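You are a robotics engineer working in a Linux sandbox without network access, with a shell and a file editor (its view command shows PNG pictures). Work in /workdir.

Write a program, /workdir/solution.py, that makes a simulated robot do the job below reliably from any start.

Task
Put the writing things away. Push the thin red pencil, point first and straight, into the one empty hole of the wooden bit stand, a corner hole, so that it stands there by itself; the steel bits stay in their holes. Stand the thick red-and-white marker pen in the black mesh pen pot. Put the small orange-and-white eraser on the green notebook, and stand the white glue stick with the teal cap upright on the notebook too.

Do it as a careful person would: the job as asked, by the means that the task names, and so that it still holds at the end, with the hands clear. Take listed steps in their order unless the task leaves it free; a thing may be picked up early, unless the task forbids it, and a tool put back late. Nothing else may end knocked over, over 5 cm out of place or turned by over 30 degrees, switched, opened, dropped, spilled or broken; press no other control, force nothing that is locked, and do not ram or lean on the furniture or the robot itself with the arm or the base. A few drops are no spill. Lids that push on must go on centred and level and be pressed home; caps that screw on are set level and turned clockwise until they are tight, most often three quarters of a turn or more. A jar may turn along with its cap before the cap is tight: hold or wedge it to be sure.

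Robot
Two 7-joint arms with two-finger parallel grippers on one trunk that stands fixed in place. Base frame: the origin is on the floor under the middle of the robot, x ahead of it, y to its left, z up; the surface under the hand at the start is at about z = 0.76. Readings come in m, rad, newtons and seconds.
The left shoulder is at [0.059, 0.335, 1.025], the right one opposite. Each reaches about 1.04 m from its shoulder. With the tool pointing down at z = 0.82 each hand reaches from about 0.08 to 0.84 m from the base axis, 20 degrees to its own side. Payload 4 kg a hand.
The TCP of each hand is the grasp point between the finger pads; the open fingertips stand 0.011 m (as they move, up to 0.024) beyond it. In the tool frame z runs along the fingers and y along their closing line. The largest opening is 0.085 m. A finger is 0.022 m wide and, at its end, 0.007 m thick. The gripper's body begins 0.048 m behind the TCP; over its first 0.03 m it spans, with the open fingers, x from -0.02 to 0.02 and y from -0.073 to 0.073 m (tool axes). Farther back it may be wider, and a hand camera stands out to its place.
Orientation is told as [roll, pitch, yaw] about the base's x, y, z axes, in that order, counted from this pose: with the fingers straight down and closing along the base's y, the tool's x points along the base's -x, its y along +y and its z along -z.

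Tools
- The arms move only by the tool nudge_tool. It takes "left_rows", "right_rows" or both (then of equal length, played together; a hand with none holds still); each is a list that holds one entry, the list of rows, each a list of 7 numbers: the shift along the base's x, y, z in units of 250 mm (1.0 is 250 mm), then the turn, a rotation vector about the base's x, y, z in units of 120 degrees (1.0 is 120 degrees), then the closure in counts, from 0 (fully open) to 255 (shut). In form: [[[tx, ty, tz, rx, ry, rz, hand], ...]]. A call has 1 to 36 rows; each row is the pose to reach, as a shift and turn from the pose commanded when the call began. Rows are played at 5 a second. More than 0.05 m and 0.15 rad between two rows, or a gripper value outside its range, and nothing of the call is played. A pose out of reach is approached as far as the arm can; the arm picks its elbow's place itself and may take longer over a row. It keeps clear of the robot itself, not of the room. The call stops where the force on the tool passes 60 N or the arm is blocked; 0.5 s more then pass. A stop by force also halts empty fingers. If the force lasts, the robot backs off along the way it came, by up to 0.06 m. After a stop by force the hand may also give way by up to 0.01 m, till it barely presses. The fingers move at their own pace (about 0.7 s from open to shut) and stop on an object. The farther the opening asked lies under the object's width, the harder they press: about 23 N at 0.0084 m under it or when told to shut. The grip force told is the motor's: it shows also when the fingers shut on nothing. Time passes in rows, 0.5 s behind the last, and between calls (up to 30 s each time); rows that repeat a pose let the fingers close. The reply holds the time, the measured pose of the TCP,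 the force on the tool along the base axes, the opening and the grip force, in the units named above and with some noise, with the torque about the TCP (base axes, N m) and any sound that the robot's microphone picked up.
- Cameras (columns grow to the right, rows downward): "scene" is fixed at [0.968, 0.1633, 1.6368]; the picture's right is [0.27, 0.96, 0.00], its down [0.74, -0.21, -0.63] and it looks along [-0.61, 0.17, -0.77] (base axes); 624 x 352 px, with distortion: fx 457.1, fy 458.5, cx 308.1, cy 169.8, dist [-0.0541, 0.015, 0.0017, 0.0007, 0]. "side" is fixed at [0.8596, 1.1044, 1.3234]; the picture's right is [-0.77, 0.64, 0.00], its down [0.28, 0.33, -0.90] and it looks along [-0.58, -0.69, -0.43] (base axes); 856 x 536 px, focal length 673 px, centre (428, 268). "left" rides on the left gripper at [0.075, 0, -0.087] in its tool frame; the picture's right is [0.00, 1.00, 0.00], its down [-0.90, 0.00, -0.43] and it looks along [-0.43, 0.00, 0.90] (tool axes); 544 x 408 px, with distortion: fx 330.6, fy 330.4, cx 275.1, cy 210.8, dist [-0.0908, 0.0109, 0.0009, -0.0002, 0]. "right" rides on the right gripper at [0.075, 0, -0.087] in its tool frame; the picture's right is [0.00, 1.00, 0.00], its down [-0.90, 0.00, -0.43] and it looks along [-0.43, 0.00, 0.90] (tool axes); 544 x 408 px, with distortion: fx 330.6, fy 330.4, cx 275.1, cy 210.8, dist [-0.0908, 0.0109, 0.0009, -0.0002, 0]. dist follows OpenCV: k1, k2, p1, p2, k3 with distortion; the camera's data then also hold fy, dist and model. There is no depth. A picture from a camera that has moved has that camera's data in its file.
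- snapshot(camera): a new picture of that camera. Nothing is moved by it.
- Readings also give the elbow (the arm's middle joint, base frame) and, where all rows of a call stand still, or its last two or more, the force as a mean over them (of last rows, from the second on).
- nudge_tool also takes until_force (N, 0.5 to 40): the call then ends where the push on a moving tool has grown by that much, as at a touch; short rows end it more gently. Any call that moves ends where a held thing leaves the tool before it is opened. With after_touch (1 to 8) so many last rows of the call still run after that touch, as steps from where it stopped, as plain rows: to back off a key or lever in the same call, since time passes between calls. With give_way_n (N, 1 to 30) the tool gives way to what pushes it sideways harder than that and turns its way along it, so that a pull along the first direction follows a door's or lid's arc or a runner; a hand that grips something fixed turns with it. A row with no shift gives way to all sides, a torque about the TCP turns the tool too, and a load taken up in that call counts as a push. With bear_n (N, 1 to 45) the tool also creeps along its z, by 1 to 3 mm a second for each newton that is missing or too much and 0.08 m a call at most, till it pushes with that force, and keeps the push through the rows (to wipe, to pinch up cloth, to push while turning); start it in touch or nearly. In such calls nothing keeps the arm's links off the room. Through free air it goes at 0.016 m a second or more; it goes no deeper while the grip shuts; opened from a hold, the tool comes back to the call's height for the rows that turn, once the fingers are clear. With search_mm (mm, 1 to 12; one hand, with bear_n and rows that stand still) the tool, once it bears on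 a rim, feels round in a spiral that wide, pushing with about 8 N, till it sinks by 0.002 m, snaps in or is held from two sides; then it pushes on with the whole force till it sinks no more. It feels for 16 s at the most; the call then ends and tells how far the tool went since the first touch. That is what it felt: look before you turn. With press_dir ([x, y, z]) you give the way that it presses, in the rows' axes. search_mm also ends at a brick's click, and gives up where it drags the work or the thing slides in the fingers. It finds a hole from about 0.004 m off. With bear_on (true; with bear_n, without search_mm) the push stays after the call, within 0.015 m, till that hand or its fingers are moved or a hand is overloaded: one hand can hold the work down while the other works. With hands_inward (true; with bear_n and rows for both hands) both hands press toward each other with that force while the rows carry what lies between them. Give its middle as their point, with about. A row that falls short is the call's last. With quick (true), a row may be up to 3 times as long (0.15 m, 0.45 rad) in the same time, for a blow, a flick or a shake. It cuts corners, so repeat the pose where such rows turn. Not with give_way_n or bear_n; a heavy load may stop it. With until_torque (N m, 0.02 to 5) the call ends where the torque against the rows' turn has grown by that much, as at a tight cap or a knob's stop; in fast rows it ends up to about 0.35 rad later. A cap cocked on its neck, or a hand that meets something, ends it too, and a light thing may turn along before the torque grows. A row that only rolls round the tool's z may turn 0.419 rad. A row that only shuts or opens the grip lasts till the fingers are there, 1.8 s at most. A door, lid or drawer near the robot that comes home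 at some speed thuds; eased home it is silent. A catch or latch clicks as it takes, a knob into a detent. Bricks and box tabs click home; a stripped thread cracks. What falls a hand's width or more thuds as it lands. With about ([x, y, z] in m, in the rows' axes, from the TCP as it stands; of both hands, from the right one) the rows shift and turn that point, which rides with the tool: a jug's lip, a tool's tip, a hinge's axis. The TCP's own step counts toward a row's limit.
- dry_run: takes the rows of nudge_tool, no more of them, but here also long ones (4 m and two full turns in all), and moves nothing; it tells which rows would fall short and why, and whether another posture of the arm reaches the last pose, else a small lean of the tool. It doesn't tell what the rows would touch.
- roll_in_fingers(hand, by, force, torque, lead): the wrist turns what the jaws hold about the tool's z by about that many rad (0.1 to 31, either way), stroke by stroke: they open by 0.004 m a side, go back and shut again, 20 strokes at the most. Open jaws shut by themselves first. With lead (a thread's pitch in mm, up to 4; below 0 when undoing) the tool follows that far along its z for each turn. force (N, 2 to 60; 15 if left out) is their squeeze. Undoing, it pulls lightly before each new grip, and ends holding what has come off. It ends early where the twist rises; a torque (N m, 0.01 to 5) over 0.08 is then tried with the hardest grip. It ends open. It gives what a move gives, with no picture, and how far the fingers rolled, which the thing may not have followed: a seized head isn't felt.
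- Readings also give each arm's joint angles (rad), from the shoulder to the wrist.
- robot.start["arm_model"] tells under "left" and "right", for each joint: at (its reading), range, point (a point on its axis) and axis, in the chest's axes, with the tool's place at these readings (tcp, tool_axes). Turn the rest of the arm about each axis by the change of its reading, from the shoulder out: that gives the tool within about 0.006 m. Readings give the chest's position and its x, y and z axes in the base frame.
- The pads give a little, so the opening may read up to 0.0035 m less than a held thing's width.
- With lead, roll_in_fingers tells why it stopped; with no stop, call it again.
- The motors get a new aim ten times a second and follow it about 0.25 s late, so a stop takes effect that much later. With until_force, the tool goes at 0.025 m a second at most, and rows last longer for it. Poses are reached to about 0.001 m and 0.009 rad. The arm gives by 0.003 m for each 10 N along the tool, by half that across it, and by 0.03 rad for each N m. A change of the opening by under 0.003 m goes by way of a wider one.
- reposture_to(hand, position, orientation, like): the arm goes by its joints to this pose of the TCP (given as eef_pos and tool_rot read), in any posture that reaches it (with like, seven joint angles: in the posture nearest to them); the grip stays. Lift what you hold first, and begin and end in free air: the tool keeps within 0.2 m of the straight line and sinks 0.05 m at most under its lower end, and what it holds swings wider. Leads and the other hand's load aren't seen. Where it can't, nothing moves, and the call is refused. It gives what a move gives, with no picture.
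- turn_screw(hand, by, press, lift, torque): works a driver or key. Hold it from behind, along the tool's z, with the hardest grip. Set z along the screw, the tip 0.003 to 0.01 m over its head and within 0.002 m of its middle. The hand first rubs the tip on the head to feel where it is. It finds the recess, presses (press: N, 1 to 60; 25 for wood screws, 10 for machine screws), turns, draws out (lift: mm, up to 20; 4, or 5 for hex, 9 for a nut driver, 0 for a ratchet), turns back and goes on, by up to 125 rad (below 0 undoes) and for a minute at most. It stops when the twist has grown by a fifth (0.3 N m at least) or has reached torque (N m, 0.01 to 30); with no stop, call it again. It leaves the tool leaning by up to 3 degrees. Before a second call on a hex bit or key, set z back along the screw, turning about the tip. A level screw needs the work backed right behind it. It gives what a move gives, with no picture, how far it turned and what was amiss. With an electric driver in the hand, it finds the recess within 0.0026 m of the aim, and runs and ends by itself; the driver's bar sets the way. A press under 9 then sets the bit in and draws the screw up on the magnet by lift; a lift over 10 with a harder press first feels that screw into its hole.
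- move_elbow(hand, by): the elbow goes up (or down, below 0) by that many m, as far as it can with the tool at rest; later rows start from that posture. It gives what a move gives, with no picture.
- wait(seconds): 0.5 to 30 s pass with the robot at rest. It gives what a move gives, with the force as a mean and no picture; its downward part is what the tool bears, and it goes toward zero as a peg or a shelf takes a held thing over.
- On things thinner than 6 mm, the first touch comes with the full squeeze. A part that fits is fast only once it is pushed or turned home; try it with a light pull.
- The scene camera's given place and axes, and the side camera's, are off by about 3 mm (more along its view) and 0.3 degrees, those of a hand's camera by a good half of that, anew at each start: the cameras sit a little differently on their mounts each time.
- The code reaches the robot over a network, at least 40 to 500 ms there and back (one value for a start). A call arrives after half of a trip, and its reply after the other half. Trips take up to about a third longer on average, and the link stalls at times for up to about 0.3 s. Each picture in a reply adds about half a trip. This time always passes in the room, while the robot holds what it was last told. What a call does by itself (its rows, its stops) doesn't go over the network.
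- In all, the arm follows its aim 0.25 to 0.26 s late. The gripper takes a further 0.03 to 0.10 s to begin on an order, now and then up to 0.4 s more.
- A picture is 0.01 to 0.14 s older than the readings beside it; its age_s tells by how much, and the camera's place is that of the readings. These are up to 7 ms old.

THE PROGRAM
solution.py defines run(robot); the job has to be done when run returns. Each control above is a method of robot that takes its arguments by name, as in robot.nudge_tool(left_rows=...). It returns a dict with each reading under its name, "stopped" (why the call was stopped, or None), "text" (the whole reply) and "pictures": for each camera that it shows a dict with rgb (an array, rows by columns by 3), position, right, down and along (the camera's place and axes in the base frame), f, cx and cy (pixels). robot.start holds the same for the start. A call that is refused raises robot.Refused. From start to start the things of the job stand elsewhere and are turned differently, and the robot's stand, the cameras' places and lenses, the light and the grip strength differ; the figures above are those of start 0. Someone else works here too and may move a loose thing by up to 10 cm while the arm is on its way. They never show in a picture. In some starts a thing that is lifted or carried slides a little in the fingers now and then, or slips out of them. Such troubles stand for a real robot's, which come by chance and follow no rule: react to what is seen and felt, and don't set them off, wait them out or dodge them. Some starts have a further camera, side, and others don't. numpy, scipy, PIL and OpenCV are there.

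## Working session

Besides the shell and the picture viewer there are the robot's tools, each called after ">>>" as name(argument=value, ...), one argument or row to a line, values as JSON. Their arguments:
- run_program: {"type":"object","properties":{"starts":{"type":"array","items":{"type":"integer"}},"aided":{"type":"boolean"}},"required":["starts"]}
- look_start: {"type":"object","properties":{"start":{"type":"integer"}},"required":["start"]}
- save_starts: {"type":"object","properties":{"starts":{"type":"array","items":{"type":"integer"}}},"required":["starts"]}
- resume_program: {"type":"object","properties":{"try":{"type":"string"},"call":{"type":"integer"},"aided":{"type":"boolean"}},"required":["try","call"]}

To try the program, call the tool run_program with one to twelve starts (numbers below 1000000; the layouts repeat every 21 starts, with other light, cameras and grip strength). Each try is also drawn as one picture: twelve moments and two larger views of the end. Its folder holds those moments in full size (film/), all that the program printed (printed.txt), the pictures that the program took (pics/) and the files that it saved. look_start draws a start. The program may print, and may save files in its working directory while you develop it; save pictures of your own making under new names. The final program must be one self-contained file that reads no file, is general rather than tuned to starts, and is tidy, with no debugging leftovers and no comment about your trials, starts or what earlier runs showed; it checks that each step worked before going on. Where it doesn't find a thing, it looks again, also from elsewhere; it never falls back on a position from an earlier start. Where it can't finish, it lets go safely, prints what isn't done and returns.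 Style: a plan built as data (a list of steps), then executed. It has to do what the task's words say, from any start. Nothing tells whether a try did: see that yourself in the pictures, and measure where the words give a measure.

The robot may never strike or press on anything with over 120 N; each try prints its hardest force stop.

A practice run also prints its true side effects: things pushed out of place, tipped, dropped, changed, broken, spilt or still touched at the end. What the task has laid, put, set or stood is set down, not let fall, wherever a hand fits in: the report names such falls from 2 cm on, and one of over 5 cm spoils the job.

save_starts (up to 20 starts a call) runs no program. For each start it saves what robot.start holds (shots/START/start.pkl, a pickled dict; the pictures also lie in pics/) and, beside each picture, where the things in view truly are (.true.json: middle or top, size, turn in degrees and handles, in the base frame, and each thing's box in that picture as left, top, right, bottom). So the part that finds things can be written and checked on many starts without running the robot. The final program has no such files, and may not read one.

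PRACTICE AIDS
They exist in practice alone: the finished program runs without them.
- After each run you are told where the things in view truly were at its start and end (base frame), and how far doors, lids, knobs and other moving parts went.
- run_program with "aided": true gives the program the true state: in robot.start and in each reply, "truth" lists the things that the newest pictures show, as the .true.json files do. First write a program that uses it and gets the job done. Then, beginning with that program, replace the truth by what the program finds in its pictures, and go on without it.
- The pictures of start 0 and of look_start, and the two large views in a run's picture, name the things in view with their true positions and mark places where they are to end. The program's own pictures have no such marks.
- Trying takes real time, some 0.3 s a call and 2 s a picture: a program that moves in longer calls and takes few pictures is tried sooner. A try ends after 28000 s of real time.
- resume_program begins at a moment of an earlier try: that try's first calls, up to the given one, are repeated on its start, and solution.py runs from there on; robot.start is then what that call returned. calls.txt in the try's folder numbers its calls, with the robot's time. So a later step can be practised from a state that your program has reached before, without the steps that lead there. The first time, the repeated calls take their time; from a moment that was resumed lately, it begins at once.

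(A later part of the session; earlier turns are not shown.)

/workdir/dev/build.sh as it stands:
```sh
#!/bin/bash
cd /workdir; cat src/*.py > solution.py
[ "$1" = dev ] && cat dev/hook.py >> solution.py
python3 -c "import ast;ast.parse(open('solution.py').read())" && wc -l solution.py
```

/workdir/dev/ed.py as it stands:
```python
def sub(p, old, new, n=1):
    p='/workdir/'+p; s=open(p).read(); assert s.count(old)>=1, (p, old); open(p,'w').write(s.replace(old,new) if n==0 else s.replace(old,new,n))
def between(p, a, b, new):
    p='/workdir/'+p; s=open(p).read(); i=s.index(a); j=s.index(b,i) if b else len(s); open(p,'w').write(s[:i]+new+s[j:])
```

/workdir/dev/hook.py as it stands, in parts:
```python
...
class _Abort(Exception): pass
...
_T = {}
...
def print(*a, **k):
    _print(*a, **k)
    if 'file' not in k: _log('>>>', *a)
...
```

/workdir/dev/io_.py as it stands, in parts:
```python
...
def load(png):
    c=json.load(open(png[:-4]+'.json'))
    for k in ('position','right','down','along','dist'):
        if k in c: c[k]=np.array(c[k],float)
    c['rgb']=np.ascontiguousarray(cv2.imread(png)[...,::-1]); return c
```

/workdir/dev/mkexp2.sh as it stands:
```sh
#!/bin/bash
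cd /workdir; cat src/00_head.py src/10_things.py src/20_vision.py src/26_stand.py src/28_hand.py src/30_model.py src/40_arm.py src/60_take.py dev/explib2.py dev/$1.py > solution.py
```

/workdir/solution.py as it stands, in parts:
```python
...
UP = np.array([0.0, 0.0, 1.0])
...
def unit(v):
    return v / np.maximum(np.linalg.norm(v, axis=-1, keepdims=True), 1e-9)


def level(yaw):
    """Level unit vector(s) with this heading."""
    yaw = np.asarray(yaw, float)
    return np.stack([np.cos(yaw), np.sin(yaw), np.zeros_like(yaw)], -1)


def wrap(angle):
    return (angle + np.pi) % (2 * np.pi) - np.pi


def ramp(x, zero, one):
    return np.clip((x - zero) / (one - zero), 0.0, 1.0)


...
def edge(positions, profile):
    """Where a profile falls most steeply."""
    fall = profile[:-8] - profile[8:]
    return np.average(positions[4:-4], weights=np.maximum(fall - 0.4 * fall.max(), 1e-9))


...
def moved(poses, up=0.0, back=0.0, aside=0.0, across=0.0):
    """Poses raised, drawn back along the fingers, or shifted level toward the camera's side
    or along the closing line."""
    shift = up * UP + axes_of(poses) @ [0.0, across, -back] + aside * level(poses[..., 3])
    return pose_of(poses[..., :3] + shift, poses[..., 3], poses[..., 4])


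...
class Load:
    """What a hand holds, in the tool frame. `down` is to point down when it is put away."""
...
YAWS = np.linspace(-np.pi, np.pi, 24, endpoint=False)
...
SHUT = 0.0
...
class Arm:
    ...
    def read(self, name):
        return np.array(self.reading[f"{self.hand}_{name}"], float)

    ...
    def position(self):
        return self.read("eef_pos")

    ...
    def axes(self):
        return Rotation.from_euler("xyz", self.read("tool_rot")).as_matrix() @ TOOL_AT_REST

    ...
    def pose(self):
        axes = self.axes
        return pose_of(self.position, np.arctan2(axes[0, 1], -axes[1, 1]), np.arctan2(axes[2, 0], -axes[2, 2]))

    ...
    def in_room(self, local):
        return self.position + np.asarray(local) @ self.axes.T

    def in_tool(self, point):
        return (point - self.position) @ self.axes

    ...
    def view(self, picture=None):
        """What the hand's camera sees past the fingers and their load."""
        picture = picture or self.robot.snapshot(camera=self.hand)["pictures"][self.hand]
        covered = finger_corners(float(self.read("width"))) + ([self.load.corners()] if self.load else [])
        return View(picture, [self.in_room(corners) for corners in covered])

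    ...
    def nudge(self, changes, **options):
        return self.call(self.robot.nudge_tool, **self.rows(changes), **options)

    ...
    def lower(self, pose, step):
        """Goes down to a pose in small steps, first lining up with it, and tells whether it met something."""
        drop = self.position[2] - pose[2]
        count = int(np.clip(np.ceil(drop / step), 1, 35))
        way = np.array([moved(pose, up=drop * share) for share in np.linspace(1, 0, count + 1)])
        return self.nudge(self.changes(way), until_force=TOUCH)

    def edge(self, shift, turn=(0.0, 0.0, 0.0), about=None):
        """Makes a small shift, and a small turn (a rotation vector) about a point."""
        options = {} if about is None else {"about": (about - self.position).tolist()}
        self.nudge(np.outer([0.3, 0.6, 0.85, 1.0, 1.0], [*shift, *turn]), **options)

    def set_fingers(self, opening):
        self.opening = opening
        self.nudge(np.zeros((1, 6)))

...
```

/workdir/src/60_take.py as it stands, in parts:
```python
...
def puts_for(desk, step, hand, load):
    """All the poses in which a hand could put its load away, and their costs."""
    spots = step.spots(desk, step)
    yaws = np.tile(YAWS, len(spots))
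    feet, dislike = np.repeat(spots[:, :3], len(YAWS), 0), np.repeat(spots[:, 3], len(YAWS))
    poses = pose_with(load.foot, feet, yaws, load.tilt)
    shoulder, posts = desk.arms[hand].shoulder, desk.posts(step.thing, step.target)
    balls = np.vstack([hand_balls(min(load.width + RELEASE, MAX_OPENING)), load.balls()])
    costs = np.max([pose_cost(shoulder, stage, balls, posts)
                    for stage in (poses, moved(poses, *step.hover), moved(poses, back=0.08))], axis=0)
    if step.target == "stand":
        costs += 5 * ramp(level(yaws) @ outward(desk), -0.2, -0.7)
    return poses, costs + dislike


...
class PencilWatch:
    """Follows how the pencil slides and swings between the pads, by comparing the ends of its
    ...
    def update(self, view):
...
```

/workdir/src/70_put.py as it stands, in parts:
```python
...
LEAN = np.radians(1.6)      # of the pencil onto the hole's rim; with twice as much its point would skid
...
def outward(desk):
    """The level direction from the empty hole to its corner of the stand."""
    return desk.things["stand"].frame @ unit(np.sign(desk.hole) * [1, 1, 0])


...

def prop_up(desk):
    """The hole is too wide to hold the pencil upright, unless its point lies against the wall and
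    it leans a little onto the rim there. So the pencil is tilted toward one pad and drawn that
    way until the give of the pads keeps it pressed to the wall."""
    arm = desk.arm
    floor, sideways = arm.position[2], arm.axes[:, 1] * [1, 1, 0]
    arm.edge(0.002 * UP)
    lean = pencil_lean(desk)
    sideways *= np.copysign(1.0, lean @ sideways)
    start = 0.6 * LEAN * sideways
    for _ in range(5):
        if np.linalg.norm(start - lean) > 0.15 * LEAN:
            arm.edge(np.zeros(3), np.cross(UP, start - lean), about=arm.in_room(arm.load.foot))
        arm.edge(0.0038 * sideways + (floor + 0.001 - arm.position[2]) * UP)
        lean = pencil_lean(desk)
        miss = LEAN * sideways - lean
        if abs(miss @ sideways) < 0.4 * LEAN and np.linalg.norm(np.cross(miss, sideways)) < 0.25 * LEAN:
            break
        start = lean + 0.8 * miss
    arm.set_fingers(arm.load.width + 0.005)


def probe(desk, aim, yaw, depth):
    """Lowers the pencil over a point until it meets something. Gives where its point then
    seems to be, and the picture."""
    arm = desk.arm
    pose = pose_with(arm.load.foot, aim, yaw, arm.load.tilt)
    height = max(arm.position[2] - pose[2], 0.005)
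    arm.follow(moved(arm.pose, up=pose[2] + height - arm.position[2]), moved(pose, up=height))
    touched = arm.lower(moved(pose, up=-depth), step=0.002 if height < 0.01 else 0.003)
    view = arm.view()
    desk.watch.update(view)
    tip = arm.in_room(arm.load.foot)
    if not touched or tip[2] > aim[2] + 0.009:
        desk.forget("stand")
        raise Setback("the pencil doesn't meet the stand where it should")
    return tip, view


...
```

```bash
cd /workdir && python3 - <<'E'
import glob,pickle,json,numpy as np
seen=set()
for f in sorted(glob.glob('runs/*/v*.pkl')):
    try: d=pickle.load(open(f,'rb'))
    except Exception as e: continue
    T=d.get('truth',{})
    if not isinstance(T,dict) or 'pencil' not in T or 'hole' not in T: continue
    p,h=T['pencil'],T['hole']
    off=(np.array(p['centre'])-h['top'])*1e3
    if off[2]>60 and 12<np.hypot(*off[:2])<60 and p['foot_top_z'][0]<0.775:
        key=(f.split('/')[1],tuple(np.round(off/2)))
        if key in seen: continue
        seen.add(key)
        print(f, np.round(off), 'dir rel stand', round((np.degrees(np.arctan2(off[1],off[0]))-T['stand']['yaw'])%90), 'lean %.1f'%np.degrees(np.arctan2(np.hypot(*off[:2]),off[2])), p['tilt'], p['foot_top_z'], 'standyaw',T['stand']['yaw'], 'w', d['reading'] and [v for k,v in d['reading'].items() if 'width' in k])
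yaws={}
for s in range(42):
    for f in glob.glob(f'shots/{s}/pics/*.true.json'):
        d=json.load(open(f)); items = d if isinstance(d,list) else d.get('things',d)
        for t in items:
            if t['name']=='bit stand': yaws[s]=t['yaw']
print(yaws)
E
for r in runs/029_*; do echo $r; cat $r/printed.txt | cut -c1-400; grep -E " nudge " $r/log.txt | tail -1 | cut -c1-100; done; for r in runs/028_* runs/025_*; do echo $r $(cat $r/printed.txt | cut -c1-300) $(grep -E " uf " $r/log.txt | tail -1 | grep -o " y-\?[0-9]* t-\?[0-9]*"); done
```

```text
runs/015_start0/v029.pkl [-26.   8.  81.] dir rel stand 73 lean 18.6 87 [0.769, 0.933] standyaw -90.0 w [0.0269]
runs/015_start1/v114.pkl [-6. 26. 82.] dir rel stand 13 lean 18.0 110 [0.769, 0.934] standyaw -90.0 w [0.0281]
runs/016_start0/v039.pkl [ 4. 26. 82.] dir rel stand 81 lean 17.8 109 [0.769, 0.934] standyaw -90.0 w [0.0283]
runs/016_start1/v044.pkl [-12.  26.  81.] dir rel stand 25 lean 19.5 108 [0.769, 0.933] standyaw -90.0 w [0.0269]
runs/016_start30/v068.pkl [-17. -20.  82.] dir rel stand 5 lean 17.8 97 [0.769, 0.935] standyaw -135.0 w [0.0269]
runs/018_start0/v039.pkl [  2. -26.  82.] dir rel stand 4 lean 17.6 72 [0.769, 0.934] standyaw -90.0 w [0.0118]
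runs/018_start27/v036.pkl [-1. 26. 82.] dir rel stand 2 lean 17.6 75 [0.769, 0.935] standyaw -90.0 w [0.0118]
runs/018_start33/v041.pkl [-6. 24. 82.] dir rel stand 14 lean 16.8 109 [0.769, 0.935] standyaw -90.0 w [0.0121]
runs/025_start1/v051.pkl [-21. -21.  80.] dir rel stand 44 lean 20.4 110 [0.769, 0.932] standyaw -89.0 w [0.0121]
runs/025_start1/v054.pkl [-25. -24.  78.] dir rel stand 43 lean 24.0 114 [0.769, 0.927] standyaw -89.0 w [0.0267]
runs/025_start10/v035.pkl [-11.  32.  80.] dir rel stand 18 lean 22.9 82 [0.77, 0.93] standyaw -89.0 w [0.0277]
runs/025_start14/v023.pkl [10. 10. 75.] dir rel stand 90 lean 10.7 100 [0.76, 0.93] standyaw -135.0 w [0.0072]
runs/025_start14/v033.pkl [17.  5. 76.] dir rel stand 61 lean 13.1 98 [0.761, 0.932] standyaw -135.0 w [0.0069]
runs/025_start2/v049.pkl [-29.  -2.  81.] dir rel stand 49 lean 19.7 111 [0.769, 0.932] standyaw -135.0 w [0.0122]
runs/025_start2/v052.pkl [-37.   0.  77.] dir rel stand 45 lean 25.7 117 [0.769, 0.926] standyaw -135.0 w [0.0271]
runs/025_start27/v047.pkl [-17. -26.  80.] dir rel stand 56 lean 21.2 112 [0.769, 0.931] standyaw -89.0 w [0.0118]
runs/025_start27/v050.pkl [-27. -28.  77.] dir rel stand 45 lean 26.8 118 [0.769, 0.924] standyaw -89.0 w [0.0265]
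runs/025_start3/v033.pkl [-30.   0.  80.] dir rel stand 45 lean 20.6 112 [0.769, 0.931] standyaw -135.0 w [0.0126]
runs/025_start3/v036.pkl [-35.   0.  78.] dir rel stand 45 lean 24.2 116 [0.769, 0.927] standyaw -135.0 w [0.0279]
runs/025_start30/v044.pkl [-33.  -6.  79.] dir rel stand 55 lean 23.0 114 [0.769, 0.929] standyaw -135.0 w [0.0125]
runs/025_start33/v044.pkl [-9. 26. 81.] dir rel stand 19 lean 18.8 109 [0.769, 0.934] standyaw -90.0 w [0.0129]
{0: -90.0, 1: -90.0, 3: -135.0, 4: -135.0, 5: -90.0, 6: -90.0, 10: -90.0, 11: -90.0, 13: -135.0, 15: -135.0, 17: -90.0, 20: -135.0, 21: -90.0, 22: -90.0, 26: -90.0, 29: -135.0, 31: -90.0, 33: -90.0, 37: -135.0, 38: -90.0, 39: -90.0, 40: -135.0}
runs/029_start10
n1 1.4/-0.1[-0.1]z1.4>5.6[1.5] PAD | n2 -1.8/-0.1[-0.0]z0.6>-1.8[-0.0] | n1 1.3/0.2[-0.1]z1.3>5.4[-2.9] FELL(-4,8)
ABORT
#68 t89.6 nudge r n8 p[0.5973 -0.0848 0.9041] y-135 t-44 w0.0239 f[2.1 -0.1 -0.2] q[0.4 2.0 -1.7 0.6
runs/029_start3
n1 1.9/0.0[-0.2]z0.6>5.7[-1.1] FELL(-1,9)
ABORT
#36 t67.5 nudge l n8 p[0.6753 -0.0261 0.8992] y-180 t-46 w0.0224 f[0.1 0.2 -0.7] q[0.3 1.5 1.0 0.4 1
runs/029_start33
n1 1.4/0.1[0.4]z1.4>2.4[0.2] | n1 -1.5/-0.1[0.3]z0.8>-5.7[-0.6] PAD | n3 2.2/0.3[0.2]z1.9>6.5[0.1] FELL(0,9)
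ABORT
#76 t109.5 nudge l n8 p[0.3919 0.5493 0.9018] y105 t-47 w0.024 f[0.3 -1.1 0.2] q[0.5 1.6 -0.8 1.7 -0
runs/029_start5
n1 1.8/0.1[0.5]z1.4>5.8[3.7] FELL(5,9)
ABORT
#33 t46.5 nudge l n8 p[0.4520 0.4550 0.9131] y-120 t-46 w0.0238 f[-0.4 0.2 -0.5] q[-1.0 2.3 1.5 1.3 
runs/028_start10 n7 0.6/0.2 0.5/0.1 0.9/0.0 (3,-0)d-5 open (7,-1)d-16 end (95,-13) FELL n5 0.1/-0.1 0.7/-0.0 0.9/0.2 (3,1)d10 open (2,-0)d-12 end (2,-0) OK the pencil doesn't stay where it was seen the pencil doesn't stay where it was seen the pencil doesn't stay where it was seen the pencil doesn't stay where it was seen the pencil doesn't stay where it was seen ABORT y55 t55
runs/028_start3 n6 -0.5/0.2 0.5/0.4 1.0/0.0 (3,1)d11 open (6,1)d9 end (6,1) OK the left arm finds no way there the left arm finds no way there the left arm finds no way there the left arm finds no way there the left arm finds no way there the left arm finds no way there the left arm finds no way there NOT DONE: push the pencil into the empty hole of the bit stand y-180 t-45
runs/028_start33 n17 0.5/-0.1 0.6/-0.2 1.3/-0.1 (3,0)d-1 open (3,0)d-1 end (3,0) OK the pencil doesn't meet the stand where it should n17 -0.2/0.4 0.5/0.2 1.1/0.4 (2,-1)d20 open (2,-1)d19 end (2,-1) OK ABORT y105 t-45
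runs/025_start0 the left arm fell short of its goal and the left arm fell short of its goal RELEASE (1.29,-0.36)off(4.2,-0.0) d5 (2.06,0.10)off(4.2,-0.0) d11 (1.78,-0.05)off(3.5,0.7) d9 OPEN off(4.9,-0.7) d-14 n 5 END off(4.9,-0.7) d-14 STANDS ABORT y-45 t-46
runs/025_start1 the pencil slipped out of the fingers RELEASE (0.92,-0.49)off(2.1,-0.7) d-28 (0.96,0.07)off(2.8,0.0) d4 OPEN off(29.7,0.0) d1 n 2 END off(34.6,-0.7) d1 FELL ABORT y-135 t-56
runs/025_start10 RELEASE (0.56,1.12)off(2.2,0.1) d79 (0.90,0.12)off(2.7,-0.7) d-26 OPEN off(-0.7,-2.7) d-120 n 2 END off(-22.1,-25.6) d-131 FELL ABORT y-120 t-45
runs/025_start14 RELEASE (8.46,1.24)off(-8.0,-3.0) d5 (2.09,0.76)off(-17.0,-5.0) d3 (1.18,0.04)off(-17.0,-5.0) d-1 OPEN off(12.0,-29.0) d15 n 3 END off(12.0,-29.0) d15 FELL ABORT y-180 t-53
runs/025_start2 the left arm fell short of its goal RELEASE (1.54,0.27)off(4.0,1.0) d16 (1.91,0.26)off(4.0,1.0) d11 (1.37,-0.19)off(3.0,0.0) d-1 OPEN off(29.0,2.1) d3 n 5 END off(37.0,0.2) d0 FELL ABORT y180 t-46
runs/025_start27 the pencil slipped out of the fingers RELEASE (0.50,-0.23)off(1.9,-1.2) d9 (0.81,0.17)off(3.1,0.7) d27 OPEN off(31.0,-1.5) d-4 n 2 END off(37.8,-9.1) d-14 FELL ABORT y-120 t-44
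runs/025_start3 RELEASE (0.73,1.37)off(3.0,2.0) d60 (1.20,0.01)off(4.0,0.0) d7 OPEN off(30.0,0.1) d0 n 2 END off(35.0,0.1) d0 FELL ABORT y180 t-46
runs/025_start30 RELEASE (1.30,0.31)off(3.2,0.2) d15 (1.76,-0.56)off(3.9,-1.0) d-15 (1.87,-0.04)off(3.2,0.2) d0 OPEN off(33.4,-2.8) d-5 n 5 END off(34.4,-3.1) d-6 FELL ABORT y-165 t-46
runs/025_start33 RELEASE (1.39,-0.17)off(4.4,0.9) d-4 (1.97,-0.43)off(4.4,0.9) d-10 (1.62,0.30)off(3.4,1.2) d12 OPEN off(27.4,1.9) d4 n 5 END off(27.4,1.9) d4 FELL ABORT y105 t-46
runs/025_start5 RELEASE (2.10,-0.01)off(4.5,0.3) d-1 (1.41,-0.18)off(3.6,-0.2) d-6 (2.14,-0.07)off(5.0,-0.6) d-1 OPEN off(3.6,-0.2) d6 n 5 END off(3.6,-0.2) d6 STANDS ABORT y-120 t-45
```

```bash
cd /workdir && cat runs/023_start27/printed.txt | cut -c1-420; echo; cat runs/021_start27/printed.txt | cut -c1-300 | tail -12; cat dev/ed.py
```

```text
k0 aim (-0.97,-0.14) air (-0.79,-0.07) down (-1.44,-0.20) z129.3 f[0.9, -0.6, 0.7] open (-1.72,-0.27) wide (-1.77,-0.28) OK 
k1 aim (0.44,-0.29) air (0.29,-0.27) down (1.42,-0.15) z129.3 f[0.2, -0.3, 0.7] open (1.30,-0.09) wide (1.24,-0.09) OK 
k2 aim (-1.13,0.25) air (-1.17,0.38) down (-1.45,0.36) z129.1 f[0.7, -1.1, 1.3] open (-1.47,0.40) wide (-1.50,0.40) OK 
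k3 aim (0.95,0.14) air (0.90,0.11) down (1.59,0.34) z129.0 f[-0.9, -0.5, 2.5] open (2.54,7.81) FELL 72

held t44.2 tcp [ -0.2  21.4 128.6] w6.6 f[0.1, -0.1, 0.3] off [0. 0.] dir 99 lat 0.01 front 0.37 ends [-60.99  71.44]
up t45.6 tcp [ -0.2  21.2 130.9] w6.6 f[0.1, -0.8, -0.9] off [0. 0.] dir 104 lat 0.07 front 0.47 ends [-62.98  69.66]
side t47.0 tcp [  0.9  21.4 130.8] w6.6 f[1.2, -0.1, -0.1] off [1. 0.] dir 104 lat 0.04 front 1.32 ends [-62.84  69.51]
side t48.3 tcp [  1.5  21.4 130.9] w6.6 f[-1.2, -0.2, 0.2] off [1. 0.] dir 70 lat -0.20 front 1.70 ends [-62.72  70.02]
side t49.7 tcp [  2.4  20.6 130.8] w6.6 f[-0.4, 0.8, 0.7] off [ 2. -1.] dir 37 lat -0.44 front 2.09 ends [-63.16  69.3 ]
down t51.2 tcp [  1.5  21.2 128.6] w6.6 f[-0.9, 0.6, 3.1] off [1. 0.] dir 37 lat -0.46 front 0.97 ends [-60.92  71.78]
light t52.7 tcp [  1.6  21.1 128.6] w6.6 f[-0.4, 0.5, 3.1] off [1. 0.] dir 29 lat -0.58 front 0.88 ends [-60.86  71.9 ]
lean t54.0 tcp [  2.7  20.8 128.4] w6.6 f[0.0, -0.4, 3.1] off [2. 0.] dir 11 lat -1.16 front 1.03 ends [-60.64  72.01]
open t55.2 tcp [  2.7  20.8 127.9] w18.2 f[0.2, 0.4, -0.6] off [2. 0.] dir 16 lat -1.11 front 1.22 ends [-60.71  72.43]
10s t55.2 tcp [  2.7  20.8 127.9] w18.2 f[0.2, 0.4, -0.6] off [2. 0.] dir 16 lat -1.07 front 1.26 ends [-60.75  72.23]
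def sub(p, old, new, n=1):
    p='/workdir/'+p; s=open(p).read(); assert s.count(old)>=1, (p, old); open(p,'w').write(s.replace(old,new) if n==0 else s.replace(old,new,n))
def between(p, a, b, new):
    p='/workdir/'+p; s=open(p).read(); i=s.index(a); j=s.index(b,i) if b else len(s); open(p,'w').write(s[:i]+new+s[j:])
```

```bash
cd /workdir && python3 - <<'E'
import sys; sys.path.insert(0,'dev')
from ed import *
between('src/70_put.py','def prop_up(desk):','def probe(','''def prop_up(desk):
    """The hole is too wide to hold the pencil upright, unless its point lies against the wall and
    it leans a little onto the rim there. So the point is drawn to the wall and set on the floor,
    and only then is the pencil tipped toward that wall."""
    arm, stand = desk.arm, desk.things["stand"]
    floor, lean = arm.position[2], pencil_lean(desk)
    walls = level(stand.yaw + np.arange(4) * np.pi / 2)
    wall = walls[np.argmax(np.abs(walls @ arm.axes[:, 1]) - 0.01 * np.sign(walls @ lean))]
    arm.edge(0.002 * UP, np.cross(UP, -lean) * (np.linalg.norm(lean) > 0.4 * LEAN), about=arm.in_room(arm.load.foot))
    arm.edge(0.004 * wall)
    arm.edge(0.0005 * wall + (floor - 0.001 - arm.position[2]) * UP)
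    for _ in range(6):
        miss = LEAN * wall - pencil_lean(desk)
        short = max(miss @ wall, 0.0)
        aside = miss - (miss @ wall) * wall
        if short < 0.2 * LEAN and np.linalg.norm(aside) < 0.2 * LEAN:
            break
        arm.edge(0.1 * (short * wall + aside) - 0.0002 * UP)
    arm.set_fingers(arm.load.width + 0.008)


''')
sub('src/60_take.py','''        costs += 5 * ramp(level(yaws) @ outward(desk), -0.2, -0.7)
''','''        costs += 5 * ramp(level(yaws) @ outward(desk), -0.2, -0.7) + 8 * np.sin(2 * (yaws - desk.things["stand"].yaw)) ** 2
''')
sub('src/60_take.py','''    yaws = np.tile(YAWS, len(spots))
''','''    yaws = np.tile(YAWS + desk.things[step.target].yaw, len(spots))
''')
E
cat > dev/hook_pencil.py <<'E'

# ---- repeated releases in place
_su = prop_up; _res = []; _rng = np.random.default_rng(1)
def _d(): return (np.array(_T['pencil']['centre']) - _T['hole']['top']) * 1e3
def _true(arm, lat):
    d = wrap(np.radians(_T['pencil']['yaw'] + 180) - arm.pose[3])
    return abs(lat) * np.cos(d) / max(abs(np.sin(d)), 0.1)
def _lean(desk):
    l = np.degrees(_pl(desk)); near = level(desk.arm.pose[3]); return l @ near, l @ np.cross(UP, near)
_pl = pencil_lean
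def pencil_lean(desk):
    l = _pl(desk); _res.append((np.degrees(l), desk.arm.read('force')[2])); return l
def prop_up(desk):
    arm = desk.arm; w = arm.load.width; out = [f"yaw {np.degrees(arm.pose[3]) - _T['stand']['yaw']:.0f}"]
    try:
      for k in range(8):
        near = level(arm.pose[3]); side = np.cross(UP, near)
        _res.clear(); _su(desk); l, f = _res[-1]
        s = ','.join(f'{r[0]@side:.1f}' for r in _res) + f"/{l@near:.1f}[{_true(arm, l@side):.1f}]f{f:.0f}"
        try: arm.nudge(np.zeros((5, 6))); lat = _lean(desk)[1]
        except Setback: lat = 9
        fell = np.linalg.norm(_d()[:2]) > 10; inp = _true(arm, lat)
        s += f">{lat:.1f}[{inp:.1f}]" + (f" FELL({_d()@near:.0f},{_d()@side:.0f})" if fell else " PAD" if abs(lat - l @ side) > 1.4 else "")
        out.append(s)
        if fell: break
        arm.set_fingers(SHUT); lat = _lean(desk)[1]; inp = _true(arm, lat) + _rng.normal() * 0.15
        up = unit(UP + np.radians(lat * side + inp * near)); d = -up @ arm.axes
        tip = np.array(_T['hole']['top']); tip[2] = arm.in_room(arm.load.foot)[2]
        arm.load = Load('pencil', arm.in_tool(tip + 0.086 * up) * [1, 0, 1], d * [1, 0, 1], d * [1, 0, 1], w); desk.watch = PencilWatch(arm); desk.watch.update(arm.view())
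        arm.edge(0.003 * UP); arm.edge(-np.sign(lat) * 0.002 * side); l = _pl(desk)
        arm.edge(-np.sign(lat) * _rng.uniform(0, 0.002) * side, np.cross(UP, -l), about=arm.in_room(arm.load.foot))
        arm.lower(moved(arm.pose, up=-0.006), step=0.002)
    finally: print(' | '.join(out))
    raise _Abort()
del PLAN[1:]
TRIES = 3; _LIMIT = 300
E
dev/build.sh dev && cat dev/hook_pencil.py >> solution.py
```

```text
1657 solution.py
```

>>> run_program(
  starts=[3,5,10,33],
  aided=true,
)

```text
start 3: the program ran to its end; ended at 280 s after 192 calls; force stops 0; side effects: pencil is still touched; picture: runs/031_start3/film.png
truly, at the start (base frame, m): pencil middle [0.58, -0.014, 0.764], turned -135.0 degrees; stand hole for the size eight star bit top [0.697, -0.021, 0.77], turned -135.0 degrees; marker pen middle [0.721, 0.127, 0.769], turned -135.0 degrees; pen pot middle [0.354, -0.182, 0.809], turned 43.0 degrees; eraser middle [0.873, 0.152, 0.766], turned -66.0 degrees; notebook middle [0.964, -0.115, 0.766], turned -150.0 degrees; glue stick middle [0.535, -0.183, 0.808], turned -143.0 degrees; size twenty star bit middle [0.646, -0.071, 0.783], turned -45.0 degrees; small cross bit middle [0.629, -0.088, 0.783], turned -45.0 degrees; size fifteen star bit middle [0.663, -0.054, 0.783], turned -45.0 degrees; bit stand middle [0.672, -0.064, 0.769], turned -135.0 degrees; four millimetre hex bit middle [0.664, -0.09, 0.783], turned -45.0 degrees; three millimetre hex bit middle [0.681, -0.073, 0.783], turned -45.0 degrees; narrow flat bit middle [0.647, -0.107, 0.783], turned -45.0 degrees; two and a half millimetre hex bit middle [0.698, -0.056, 0.783], turned -45.0 degrees
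truly, at the end (base frame, m): pencil middle [0.658, -0.006, 0.854], turned 33.0 degrees; stand hole for the size eight star bit top [0.673, 0.003, 0.77], turned -120.0 degrees; marker pen middle [0.721, 0.127, 0.769], turned -135.0 degrees; pen pot middle [0.354, -0.182, 0.809], turned 43.0 degrees; eraser middle [0.873, 0.152, 0.766], turned -66.0 degrees; notebook middle [0.964, -0.115, 0.766], turned -150.0 degrees; glue stick middle [0.535, -0.183, 0.808], turned -143.0 degrees; size ten star bit middle [0.661, -0.018, 0.783], turned -30.0 degrees; size fifteen star bit middle [0.649, -0.038, 0.783], turned -30.0 degrees; two and a half millimetre hex bit middle [0.683, -0.031, 0.783], turned -30.0 degrees; two millimetre hex bit middle [0.695, -0.01, 0.783], turned -24.0 degrees; three millimetre hex bit middle [0.671, -0.052, 0.783], turned -28.0 degrees; size twenty star bit middle [0.637, -0.059, 0.783], turned -29.0 degrees; bit stand middle [0.66, -0.045, 0.769], turned -120.0 degrees; four millimetre hex bit middle [0.659, -0.073, 0.783], turned -30.0 degrees; cross screwdriver middle [0.827, -0.169, 0.771], turned -42.0 degrees
yaw -14 | 1.0,-1.0,-1.3/0.5[0.7]f1>-1.8[0.7] | 1.0,-1.0,-1.6/0.3[0.1]f2>-1.8[0.2] | 0.6,-0.9,-1.2,-1.4/0.6[0.7]f4>-2.0[1.0] | 0.3,-0.4,-1.1,-1.5/0.7[0.7]f3>-1.7[0.5] | 0.5,-0.0,-1.5/0.7[0.7]f2>-4.4[2.0] PAD | 0.0,-0.0,-0.9,-1.0,-1.4/0.6[-0.0]f4>-1.7[0.1] | 0.2,0.1,-0.7,-1.1,-1.2,-1.3/0.1[0.5]f3>-4.3[3.1] PAD | 0.1,0.0,-0.2,-0.2,-0.8,-0.8,-0.9/0.4[2.3]f4>0.8[8.4] FELL(17,0)
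ABORT

start 5: the program ran to its end; ended at 75 s after 64 calls; force stops 0; side effects: none; picture: runs/031_start5/film.png
truly, at the start (base frame, m): pencil middle [0.37, 0.4, 0.764], turned -90.0 degrees; stand hole for the size eight star bit top [0.457, 0.478, 0.77], turned -90.0 degrees; marker pen middle [0.37, 0.6, 0.769], turned -90.0 degrees; pen pot middle [0.458, 0.158, 0.809], turned 9.0 degrees; eraser middle [0.438, 0.936, 0.766], turned -68.0 degrees; notebook middle [0.543, 0.717, 0.766], turned -9.0 degrees; glue stick middle [0.3, 0.142, 0.808], turned 18.0 degrees; size ten star bit middle [0.457, 0.454, 0.783], turned 0.0 degrees; size fifteen star bit middle [0.457, 0.43, 0.783], turned 0.0 degrees; size twenty star bit middle [0.457, 0.406, 0.783], turned 0.0 degrees; small cross bit middle [0.457, 0.382, 0.783], turned 0.0 degrees; two and a half millimetre hex bit middle [0.483, 0.454, 0.783], turned 0.0 degrees; two millimetre hex bit middle [0.483, 0.478, 0.783], turned 0.0 degrees; three millimetre hex bit middle [0.483, 0.43, 0.783], turned 0.0 degrees; four millimetre hex bit middle [0.483, 0.406, 0.783], turned 0.0 degrees; bit stand middle [0.47, 0.43, 0.769], turned -90.0 degrees
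truly, at the end (base frame, m): pencil middle [0.461, 0.504, 0.852], turned -97.0 degrees; stand hole for the size eight star bit top [0.457, 0.478, 0.77], turned -90.0 degrees; marker pen middle [0.37, 0.6, 0.769], turned -90.0 degrees; pen pot middle [0.458, 0.158, 0.809], turned 9.0 degrees; eraser middle [0.438, 0.936, 0.766], turned -68.0 degrees; notebook middle [0.543, 0.717, 0.766], turned -9.0 degrees; glue stick middle [0.3, 0.142, 0.808], turned 18.0 degrees; two millimetre hex bit middle [0.483, 0.478, 0.783], turned 0.0 degrees; size ten star bit middle [0.457, 0.454, 0.783], turned 0.0 degrees; two and a half millimetre hex bit middle [0.483, 0.454, 0.783], turned 0.0 degrees; size fifteen star bit middle [0.457, 0.43, 0.783], turned 0.0 degrees; three millimetre hex bit middle [0.483, 0.43, 0.783], turned 0.0 degrees; bit stand middle [0.47, 0.43, 0.769], turned -90.0 degrees; size twenty star bit middle [0.457, 0.406, 0.783], turned 0.0 degrees; four millimetre hex bit middle [0.483, 0.406, 0.783], turned 0.0 degrees; small cross bit middle [0.457, 0.382, 0.783], turned 0.0 degrees
  the pencil slipped out of the fingers
  and the left arm was stopped on its way
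  the pencil slipped out of the fingers
yaw 181 | 0.1,-0.8,-1.8/0.2[0.9]f3>-3.3[22.5] FELL(26,-5)
ABORT

start 10: the program ran to its end; ended at 214 s after 191 calls; force stops 0; side effects: pencil is still touched; picture: runs/031_start10/film.png
truly, at the start (base frame, m): pencil middle [0.52, -0.15, 0.764], turned -90.0 degrees; stand hole for the size eight star bit top [0.607, -0.072, 0.77], turned -90.0 degrees; marker pen middle [0.52, 0.05, 0.769], turned -90.0 degrees; pen pot middle [0.476, -0.353, 0.809], turned -156.0 degrees; eraser middle [0.654, 0.412, 0.766], turned 15.0 degrees; notebook middle [0.797, 0.076, 0.766], turned 80.0 degrees; glue stick middle [0.519, -0.44, 0.808], turned 6.0 degrees; small cross bit middle [0.607, -0.168, 0.783], turned 0.0 degrees; size twenty star bit middle [0.607, -0.144, 0.783], turned 0.0 degrees; size fifteen star bit middle [0.607, -0.12, 0.783], turned 0.0 degrees; size ten star bit middle [0.607, -0.096, 0.783], turned 0.0 degrees; four millimetre hex bit middle [0.633, -0.144, 0.783], turned 0.0 degrees; narrow flat bit middle [0.633, -0.168, 0.783], turned 0.0 degrees; three millimetre hex bit middle [0.633, -0.12, 0.783], turned 0.0 degrees; bit stand middle [0.62, -0.12, 0.769], turned -90.0 degrees; two and a half millimetre hex bit middle [0.633, -0.096, 0.783], turned 0.0 degrees
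truly, at the end (base frame, m): pencil middle [0.583, -0.073, 0.856], turned 101.0 degrees; stand hole for the size eight star bit top [0.582, -0.073, 0.77], turned -79.0 degrees; marker pen middle [0.52, 0.05, 0.769], turned -90.0 degrees; pen pot middle [0.476, -0.353, 0.809], turned -156.0 degrees; eraser middle [0.654, 0.412, 0.766], turned 15.0 degrees; notebook middle [0.797, 0.076, 0.766], turned 80.0 degrees; glue stick middle [0.519, -0.44, 0.808], turned 6.0 degrees; size ten star bit middle [0.587, -0.097, 0.783], turned 17.0 degrees; size fifteen star bit middle [0.592, -0.12, 0.783], turned 17.0 degrees; two and a half millimetre hex bit middle [0.613, -0.092, 0.783], turned 17.0 degrees; two millimetre hex bit middle [0.608, -0.068, 0.783], turned 17.0 degrees; three millimetre hex bit middle [0.617, -0.115, 0.783], turned 16.0 degrees; size twenty star bit middle [0.596, -0.143, 0.783], turned 17.0 degrees; bit stand middle [0.604, -0.117, 0.769], turned -79.0 degrees; small cross bit middle [0.601, -0.167, 0.783], turned 17.0 degrees; cross screwdriver middle [0.804, -0.085, 0.771], turned 3.0 degrees
yaw -2 | 0.7,-0.9,-1.5/-0.1[-0.9]f4>-1.5[-0.9] | 1.1,-1.2,-1.5/-0.1[-0.0]f2>-1.7[0.1] | 0.7,-0.7,-1.5/0.2[0.1]f2>-1.7[0.1] | 0.5,-0.0,-1.0,-1.8/0.3[0.0]f4>-1.9[0.1] | 0.6,-0.4,-1.1,-1.3,-1.5/0.2[0.3]f4>-2.0[0.4] | 0.5,-0.4,-1.5/-0.2[-0.2]f1>-2.4[-0.4] | 0.2,-0.1,-0.9,-1.2,-1.5/0.1[0.3]f4>-1.6[0.4] | 0.4,0.3,-1.0,-1.0,-1.3/-0.2[-0.0]f3>-1.4[-0.0]
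ABORT

start 33: the program ran to its end; ended at 229 s after 188 calls; force stops 0; side effects: pencil is still touched; picture: runs/031_start33/film.png
truly, at the start (base frame, m): pencil middle [0.32, 0.45, 0.764], turned -90.0 degrees; stand hole for the size eight star bit top [0.407, 0.528, 0.77], turned -90.0 degrees; marker pen middle [0.32, 0.65, 0.769], turned -90.0 degrees; pen pot middle [0.33, 0.221, 0.809], turned 152.0 degrees; eraser middle [0.355, 0.925, 0.766], turned -94.0 degrees; notebook middle [0.676, 0.694, 0.766], turned 113.0 degrees; glue stick middle [0.441, 0.154, 0.808], turned 51.0 degrees; small cross bit middle [0.407, 0.432, 0.783], turned 0.0 degrees; size twenty star bit middle [0.407, 0.456, 0.783], turned 0.0 degrees; size fifteen star bit middle [0.407, 0.48, 0.783], turned 0.0 degrees; size ten star bit middle [0.407, 0.504, 0.783], turned 0.0 degrees; four millimetre hex bit middle [0.433, 0.456, 0.783], turned 0.0 degrees; narrow flat bit middle [0.433, 0.432, 0.783], turned 0.0 degrees; three millimetre hex bit middle [0.433, 0.48, 0.783], turned 0.0 degrees; two and a half millimetre hex bit middle [0.433, 0.504, 0.783], turned 0.0 degrees; bit stand middle [0.42, 0.48, 0.769], turned -90.0 degrees
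truly, at the end (base frame, m): pencil middle [0.406, 0.529, 0.856], turned 164.0 degrees; stand hole for the size eight star bit top [0.404, 0.529, 0.77], turned -89.0 degrees; marker pen middle [0.32, 0.65, 0.769], turned -90.0 degrees; pen pot middle [0.33, 0.221, 0.809], turned 152.0 degrees; eraser middle [0.355, 0.925, 0.766], turned -94.0 degrees; notebook middle [0.676, 0.694, 0.766], turned 113.0 degrees; glue stick middle [0.441, 0.154, 0.808], turned 51.0 degrees; two millimetre hex bit middle [0.43, 0.529, 0.783], turned 3.0 degrees; two and a half millimetre hex bit middle [0.431, 0.505, 0.783], turned 3.0 degrees; size fifteen star bit middle [0.405, 0.48, 0.783], turned 4.0 degrees; three millimetre hex bit middle [0.431, 0.481, 0.783], turned 3.0 degrees; bit stand middle [0.418, 0.481, 0.769], turned -89.0 degrees; size twenty star bit middle [0.406, 0.457, 0.783], turned 4.0 degrees; four millimetre hex bit middle [0.432, 0.457, 0.783], turned 3.0 degrees; small cross bit middle [0.406, 0.433, 0.783], turned 4.0 degrees; narrow flat bit middle [0.432, 0.433, 0.783], turned 3.0 degrees
yaw 178 | -0.0,1.9,1.6,1.8/-0.3[-0.1]f3>1.8[0.0] | -1.5,1.8/-0.2[0.3]f2>4.8[0.5] PAD | -0.8,1.3,1.6/0.0[0.2]f3>1.8[0.4] | -0.4,0.9,0.8,1.9/-0.2[-0.1]f6>1.9[-0.1] | -0.3,0.5,1.5/-0.3[-0.2]f3>1.7[-0.1] | -0.6,0.7,1.4/0.0[0.2]f4>1.3[0.2] | -0.4,0.8,1.2,1.5/-0.0[-0.1]f4>1.5[-0.0] | -0.4,0.8,1.0,1.4/0.1[0.3]f6>1.4[0.4]
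ABORT
```

```bash
cd /workdir && for s in 10 5; do echo == $s; grep -E "paint_ends|WATCH|nudge" runs/031_start$s/log.txt | awk '/paint_ends/{c++} c>=1' | sed -e 's/ cpu.*//' -e 's/ q\[.*//' -e 's/centre \[[^]]*\] //' -e 's/ hole.*//' | awk -v s=$s '{a[NR]=$0} END{ if (s==5) {for(i=NR-36;i<=NR;i++) print a[i]} else for(i=1;i<=36;i++) print a[i]}' | cut -c1-130; done
```

```text
== 10
    paint_ends [-63.10 74.77 -2.85 2.36]
#16 t26.5 nudge r n4 p[0.5227 -0.1054 0.8246] y-89 t45 w0.0076 f[-0.5 -0.6 0.1]
#18 t30.7 nudge r n15 p[0.5864 -0.1441 0.9375] y-92 t-45 w0.0062 f[0.6 -0.5 0.1]
    paint_ends [-63.04 73.07 -2.06 0.06]
    WATCH lean [0.85 -1.13] tip [0.5870 -0.1206 0.8038] true ([0.587, -0.122, 0.892], 180.0, [0.806, 0.978])
#20 t32.4 nudge r n4 p[0.5964 -0.0925 0.9373] y-92 t-44 w0.0062 f[-0.3 0.8 0.1]
#21 t35.6 nudge r n14 uf p[0.5983 -0.0930 0.9110] y-92 t-44 w0.0062 f[0.4 0.3 1.2]
    paint_ends [-63.08 74.09 -2.31 0.25]
    WATCH lean [1.01 0.76] tip [0.5986 -0.0738 0.7769] true ([0.598, -0.073, 0.865], -119.0, [0.779, 0.951])
#23 t37.4 nudge r n4 p[0.6078 -0.0936 0.9163] y-92 t-45 w0.0062 f[-0.3 -0.1 0.2]
#24 t40.2 nudge r n11 uf p[0.6085 -0.0913 0.9018] y-92 t-45 w0.0062 f[-0.4 0.3 0.8]
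    paint_ends [-63.17 74.41 -2.30 0.47]
    WATCH lean [0.71 0.08] tip [0.6095 -0.0705 0.7682] true ([0.609, -0.07, 0.856], -119.0, [0.77, 0.942])
    paint_ends [-63.23 74.42 -2.31 0.51]
    WATCH lean [0.73 0.13] tip [0.6094 -0.0706 0.7682] true ([0.609, -0.07, 0.856], -119.0, [0.77, 0.942])
#27 t42.4 nudge r n5 p[0.6070 -0.0920 0.9041] y-92 t-45 w0.0062 f[0.3 -0.1 -0.6]
#28 t44.1 nudge r n5 p[0.6032 -0.0918 0.9042] y-92 t-45 w0.0062 f[0.2 -0.2 -0.6]
#29 t45.8 nudge r n5 p[0.6026 -0.0923 0.9018] y-92 t-45 w0.0062 f[-0.5 -0.6 2.9]
    paint_ends [-62.92 74.66 -1.77 -2.08]
    WATCH lean [-0.91 -0.15] tip [0.6072 -0.0709 0.7681] true ([0.604, -0.071, 0.856], -37.0, [0.77, 0.942])
#31 t47.7 nudge r n5 p[0.6016 -0.0917 0.9016] y-92 t-45 w0.007 f[-0.7 -0.8 4.0]
    paint_ends [-63.00 74.90 -1.65 -2.85]
    WATCH lean [-1.47 0.16] tip [0.6075 -0.0710 0.7679] true ([0.603, -0.071, 0.856], -33.0, [0.77, 0.942])
#33 t49.0 nudge r n1 p[0.6009 -0.0909 0.8994] y-92 t-45 w0.0161 f[0.3 0.3 0.8]
#34 t50.7 nudge r n5 p[0.6010 -0.0909 0.8996] y-92 t-45 w0.0161 f[0.2 0.0 0.1]
    paint_ends [-65.28 73.23 -2.03 -3.38]
    WATCH lean [-1.52 0.53] tip [0.6074 -0.0710 0.7683] true ([0.603, -0.07, 0.856], -32.0, [0.77, 0.942])
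#36 t52.1 nudge r n1 p[0.6010 -0.0910 0.8996] y-92 t-45 w0.0068 f[0.2 0.2 -0.7]
    paint_ends [-65.32 73.29 -1.58 -3.57]
    WATCH lean [-1.78 0.59] tip [0.6077 -0.0712 0.7683] true ([0.603, -0.07, 0.856], -28.0, [0.77, 0.942])
    paint_ends [-66.42 70.62 -1.68 -3.47]
    paint_ends [-66.41 70.67 -1.65 -3.44]
    WATCH lean [-1.69 0.90] tip [0.6075 -0.0721 0.7691] true ([0.603, -0.07, 0.856], -28.0, [0.77, 0.942])
#40 t54.6 nudge r n5 p[0.6006 -0.0913 0.9031] y-92 t-45 w0.0068 f[-0.2 0.2 -0.1]
#41 t56.3 nudge r n5 p[0.6023 -0.0913 0.9035] y-92 t-45 w0.0068 f[0.2 0.2 0.3]
    paint_ends [-66.05 71.20 -1.58 -3.48]
== 5
#27 t34.5 nudge l n1 p[0.3736 0.4483 0.7851] y-88 t45 w0.0078 f[-0.6 0.1 2.9]
    paint_ends [-62.09 73.72 -0.46 1.95]
#29 t36.0 nudge l n4 p[0.3738 0.4498 0.8249] y-88 t45 w0.0078 f[0.7 -0.5 0.9]
#31 t38.6 nudge l n15 p[0.3992 0.4731 0.9564] y-43 t19 w0.0 f[-0.5 -0.3 0.1]
#32 t40.0 nudge l n4 p[0.3995 0.4729 1.0151] y-43 t20 w0.0 f[-0.1 0.7 0.2]
#36 t42.8 nudge l n7 p[0.3414 0.5640 0.8719] y-67 t40 w0.0336 f[-0.2 0.3 -0.7]
#39 t44.9 nudge l n5 p[0.3714 0.4896 0.8058] y-64 t45 w0.0336 f[-0.2 -0.1 -0.3]
#41 t47.7 nudge l n10 uf p[0.3714 0.4935 0.7841] y-63 t45 w0.0336 f[-0.9 0.3 0.8]
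#42 t48.9 nudge l n1 p[0.3713 0.4938 0.7847] y-63 t45 w0.0073 f[1.1 0.4 2.2]
    paint_ends [-62.72 73.10 -0.27 0.79]
#44 t50.4 nudge l n4 p[0.3709 0.4938 0.8251] y-63 t45 w0.0073 f[1.8 0.6 -0.5]
#46 t54.0 nudge l n14 p[0.4174 0.4943 0.9489] y22 t-4 w0.0073 f[0.2 0.3 -1.3]
#47 t57.2 nudge l n13 p[0.4730 0.5488 0.9371] y91 t-45 w0.0073 f[0.4 -0.4 0.8]
    paint_ends [-62.39 73.72 -0.36 1.14]
    WATCH lean [-0.34 -0.28] tip [0.4741 0.5285 0.8041] true ([0.474, 0.528, 0.891], -38.0, [0.805, 0.977])
#49 t58.7 nudge l n4 p[0.4454 0.5002 0.9381] y92 t-45 w0.0073 f[-0.4 -0.2 -0.5]
#50 t61.6 nudge l n14 uf p[0.4436 0.4997 0.9107] y92 t-45 w0.0073 f[0.1 0.2 0.8]
    paint_ends [-62.37 74.34 0.37 0.71]
    WATCH lean [-0.34 -0.10] tip [0.4454 0.4790 0.7779] true ([0.445, 0.479, 0.865], -32.0, [0.779, 0.951])
#52 t63.1 nudge l n4 p[0.4564 0.4992 0.9161] y92 t-45 w0.0073 f[1.3 -0.1 0.1]
#53 t65.8 nudge l n11 uf p[0.4562 0.4987 0.9016] y91 t-46 w0.0073 f[0.6 0.2 -0.1]
    paint_ends [-62.43 75.40 0.02 0.27]
    WATCH lean [-0.02 -0.30] tip [0.4568 0.4783 0.7690] true ([0.457, 0.478, 0.856], -98.0, [0.77, 0.942])
    paint_ends [-62.44 75.32 0.00 0.34]
    WATCH lean [-0.06 -0.26] tip [0.4569 0.4782 0.7690] true ([0.457, 0.478, 0.856], -97.0, [0.77, 0.942])
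#56 t67.6 nudge l n5 p[0.4559 0.4989 0.9034] y91 t-46 w0.0073 f[0.5 -1.3 0.3]
#57 t69.2 nudge l n5 p[0.4592 0.4976 0.9033] y91 t-45 w0.0069 f[-0.6 -0.7 -0.9]
#58 t70.7 nudge l n5 p[0.4592 0.4984 0.9018] y91 t-45 w0.0069 f[0.0 0.8 2.7]
    paint_ends [-62.23 76.48 0.47 -2.14]
    WATCH lean [0.82 -0.90] tip [0.4579 0.4793 0.7689] true ([0.459, 0.478, 0.856], 172.0, [0.77, 0.942])
#60 t72.4 nudge l n5 p[0.4612 0.5009 0.9013] y91 t-46 w0.0069 f[-0.7 -0.4 3.0]
    paint_ends [-62.57 74.20 1.25 -3.44]
    WATCH lean [1.84 0.26] tip [0.4580 0.4793 0.7688] true ([0.461, 0.48, 0.856], -152.0, [0.77, 0.942])
#62 t73.5 nudge l n1 p[0.4618 0.5003 0.8999] y91 t-46 w0.0149 f[0.1 0.2 -0.8]
#63 t75.1 nudge l n5 p[0.4618 0.5003 0.9000] y91 t-46 w0.0149 f[0.5 -0.2 -0.5]
    paint_ends [-56.42 75.78 3.26 -4.63]
    WATCH lean [3.23 2.78] tip [0.4572 0.4730 0.7614] true ([0.461, 0.504, 0.852], -97.0, [0.769, 0.934])
```

```bash
cd /workdir && cat dev/evalw.py | head -40; ls runs/031_start10/v0[0-3]*.pkl | tr '\n' ' '; python3 - <<'E'
import pickle,cv2,numpy as np
ims=[]
for f in ['runs/031_start10/v015.pkl','runs/031_start10/v019.pkl','runs/031_start10/v022.pkl','runs/031_start10/v032.pkl']:
    d=pickle.load(open(f,'rb')); im=cv2.imdecode(d['picture']['rgb'],-1)
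    ims.append(cv2.resize(im[0:408,225:325],None,fx=2.4,fy=2.4,interpolation=cv2.INTER_CUBIC))
cv2.imwrite('/tmp/a.png',np.hstack(ims)[...,::-1])
E
```

```text
import pickle,glob,sys,cv2,numpy as np
sys.path.insert(0,'/workdir'); import solution as S
def view_of(v):
    p=dict(v['picture']); p['rgb']=cv2.imdecode(p['rgb'],1); return p
def arm_of(v):
    a=S.Arm.__new__(S.Arm); a.hand=v['camera']; a.reading=v['reading']; a.load=v['load'] and S.Load(**v['load']); return a
if __name__=='__main__':
  for d in sorted(glob.glob('/workdir/runs/025*')+glob.glob('/workdir/runs/018*')):
    w=None; out=''; n=0
    for f in sorted(glob.glob(d+'/v*.pkl')):
        v=pickle.load(open(f,'rb'))
        if not v['load'] or v['camera'] not in ('left','right') or v['load']['name']!='pencil': w=None; continue
        a=arm_of(v); view=a.view(view_of(v))
        if w is None: w=a.load; out+=' |'; n=0
        n+=1
        if n>4: continue
        try: e=S.paint_ends(view,a.in_room(w.centre),a.axes@w.axis)[0]*1e3; out+=f' {e[0]:.1f}/{e[1]-e[0]:.1f}'
        except S.Setback: out+=' X'
    print(d[-11:],out)
runs/031_start10/v005.pkl runs/031_start10/v009.pkl runs/031_start10/v012.pkl runs/031_start10/v015.pkl runs/031_start10/v019.pkl runs/031_start10/v022.pkl runs/031_start10/v025.pkl runs/031_start10/v026.pkl runs/031_start10/v030.pkl runs/031_start10/v032.pkl runs/031_start10/v035.pkl runs/031_start10/v037.pkl runs/031_start10/v038.pkl runs/031_start10/v039.pkl 
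```

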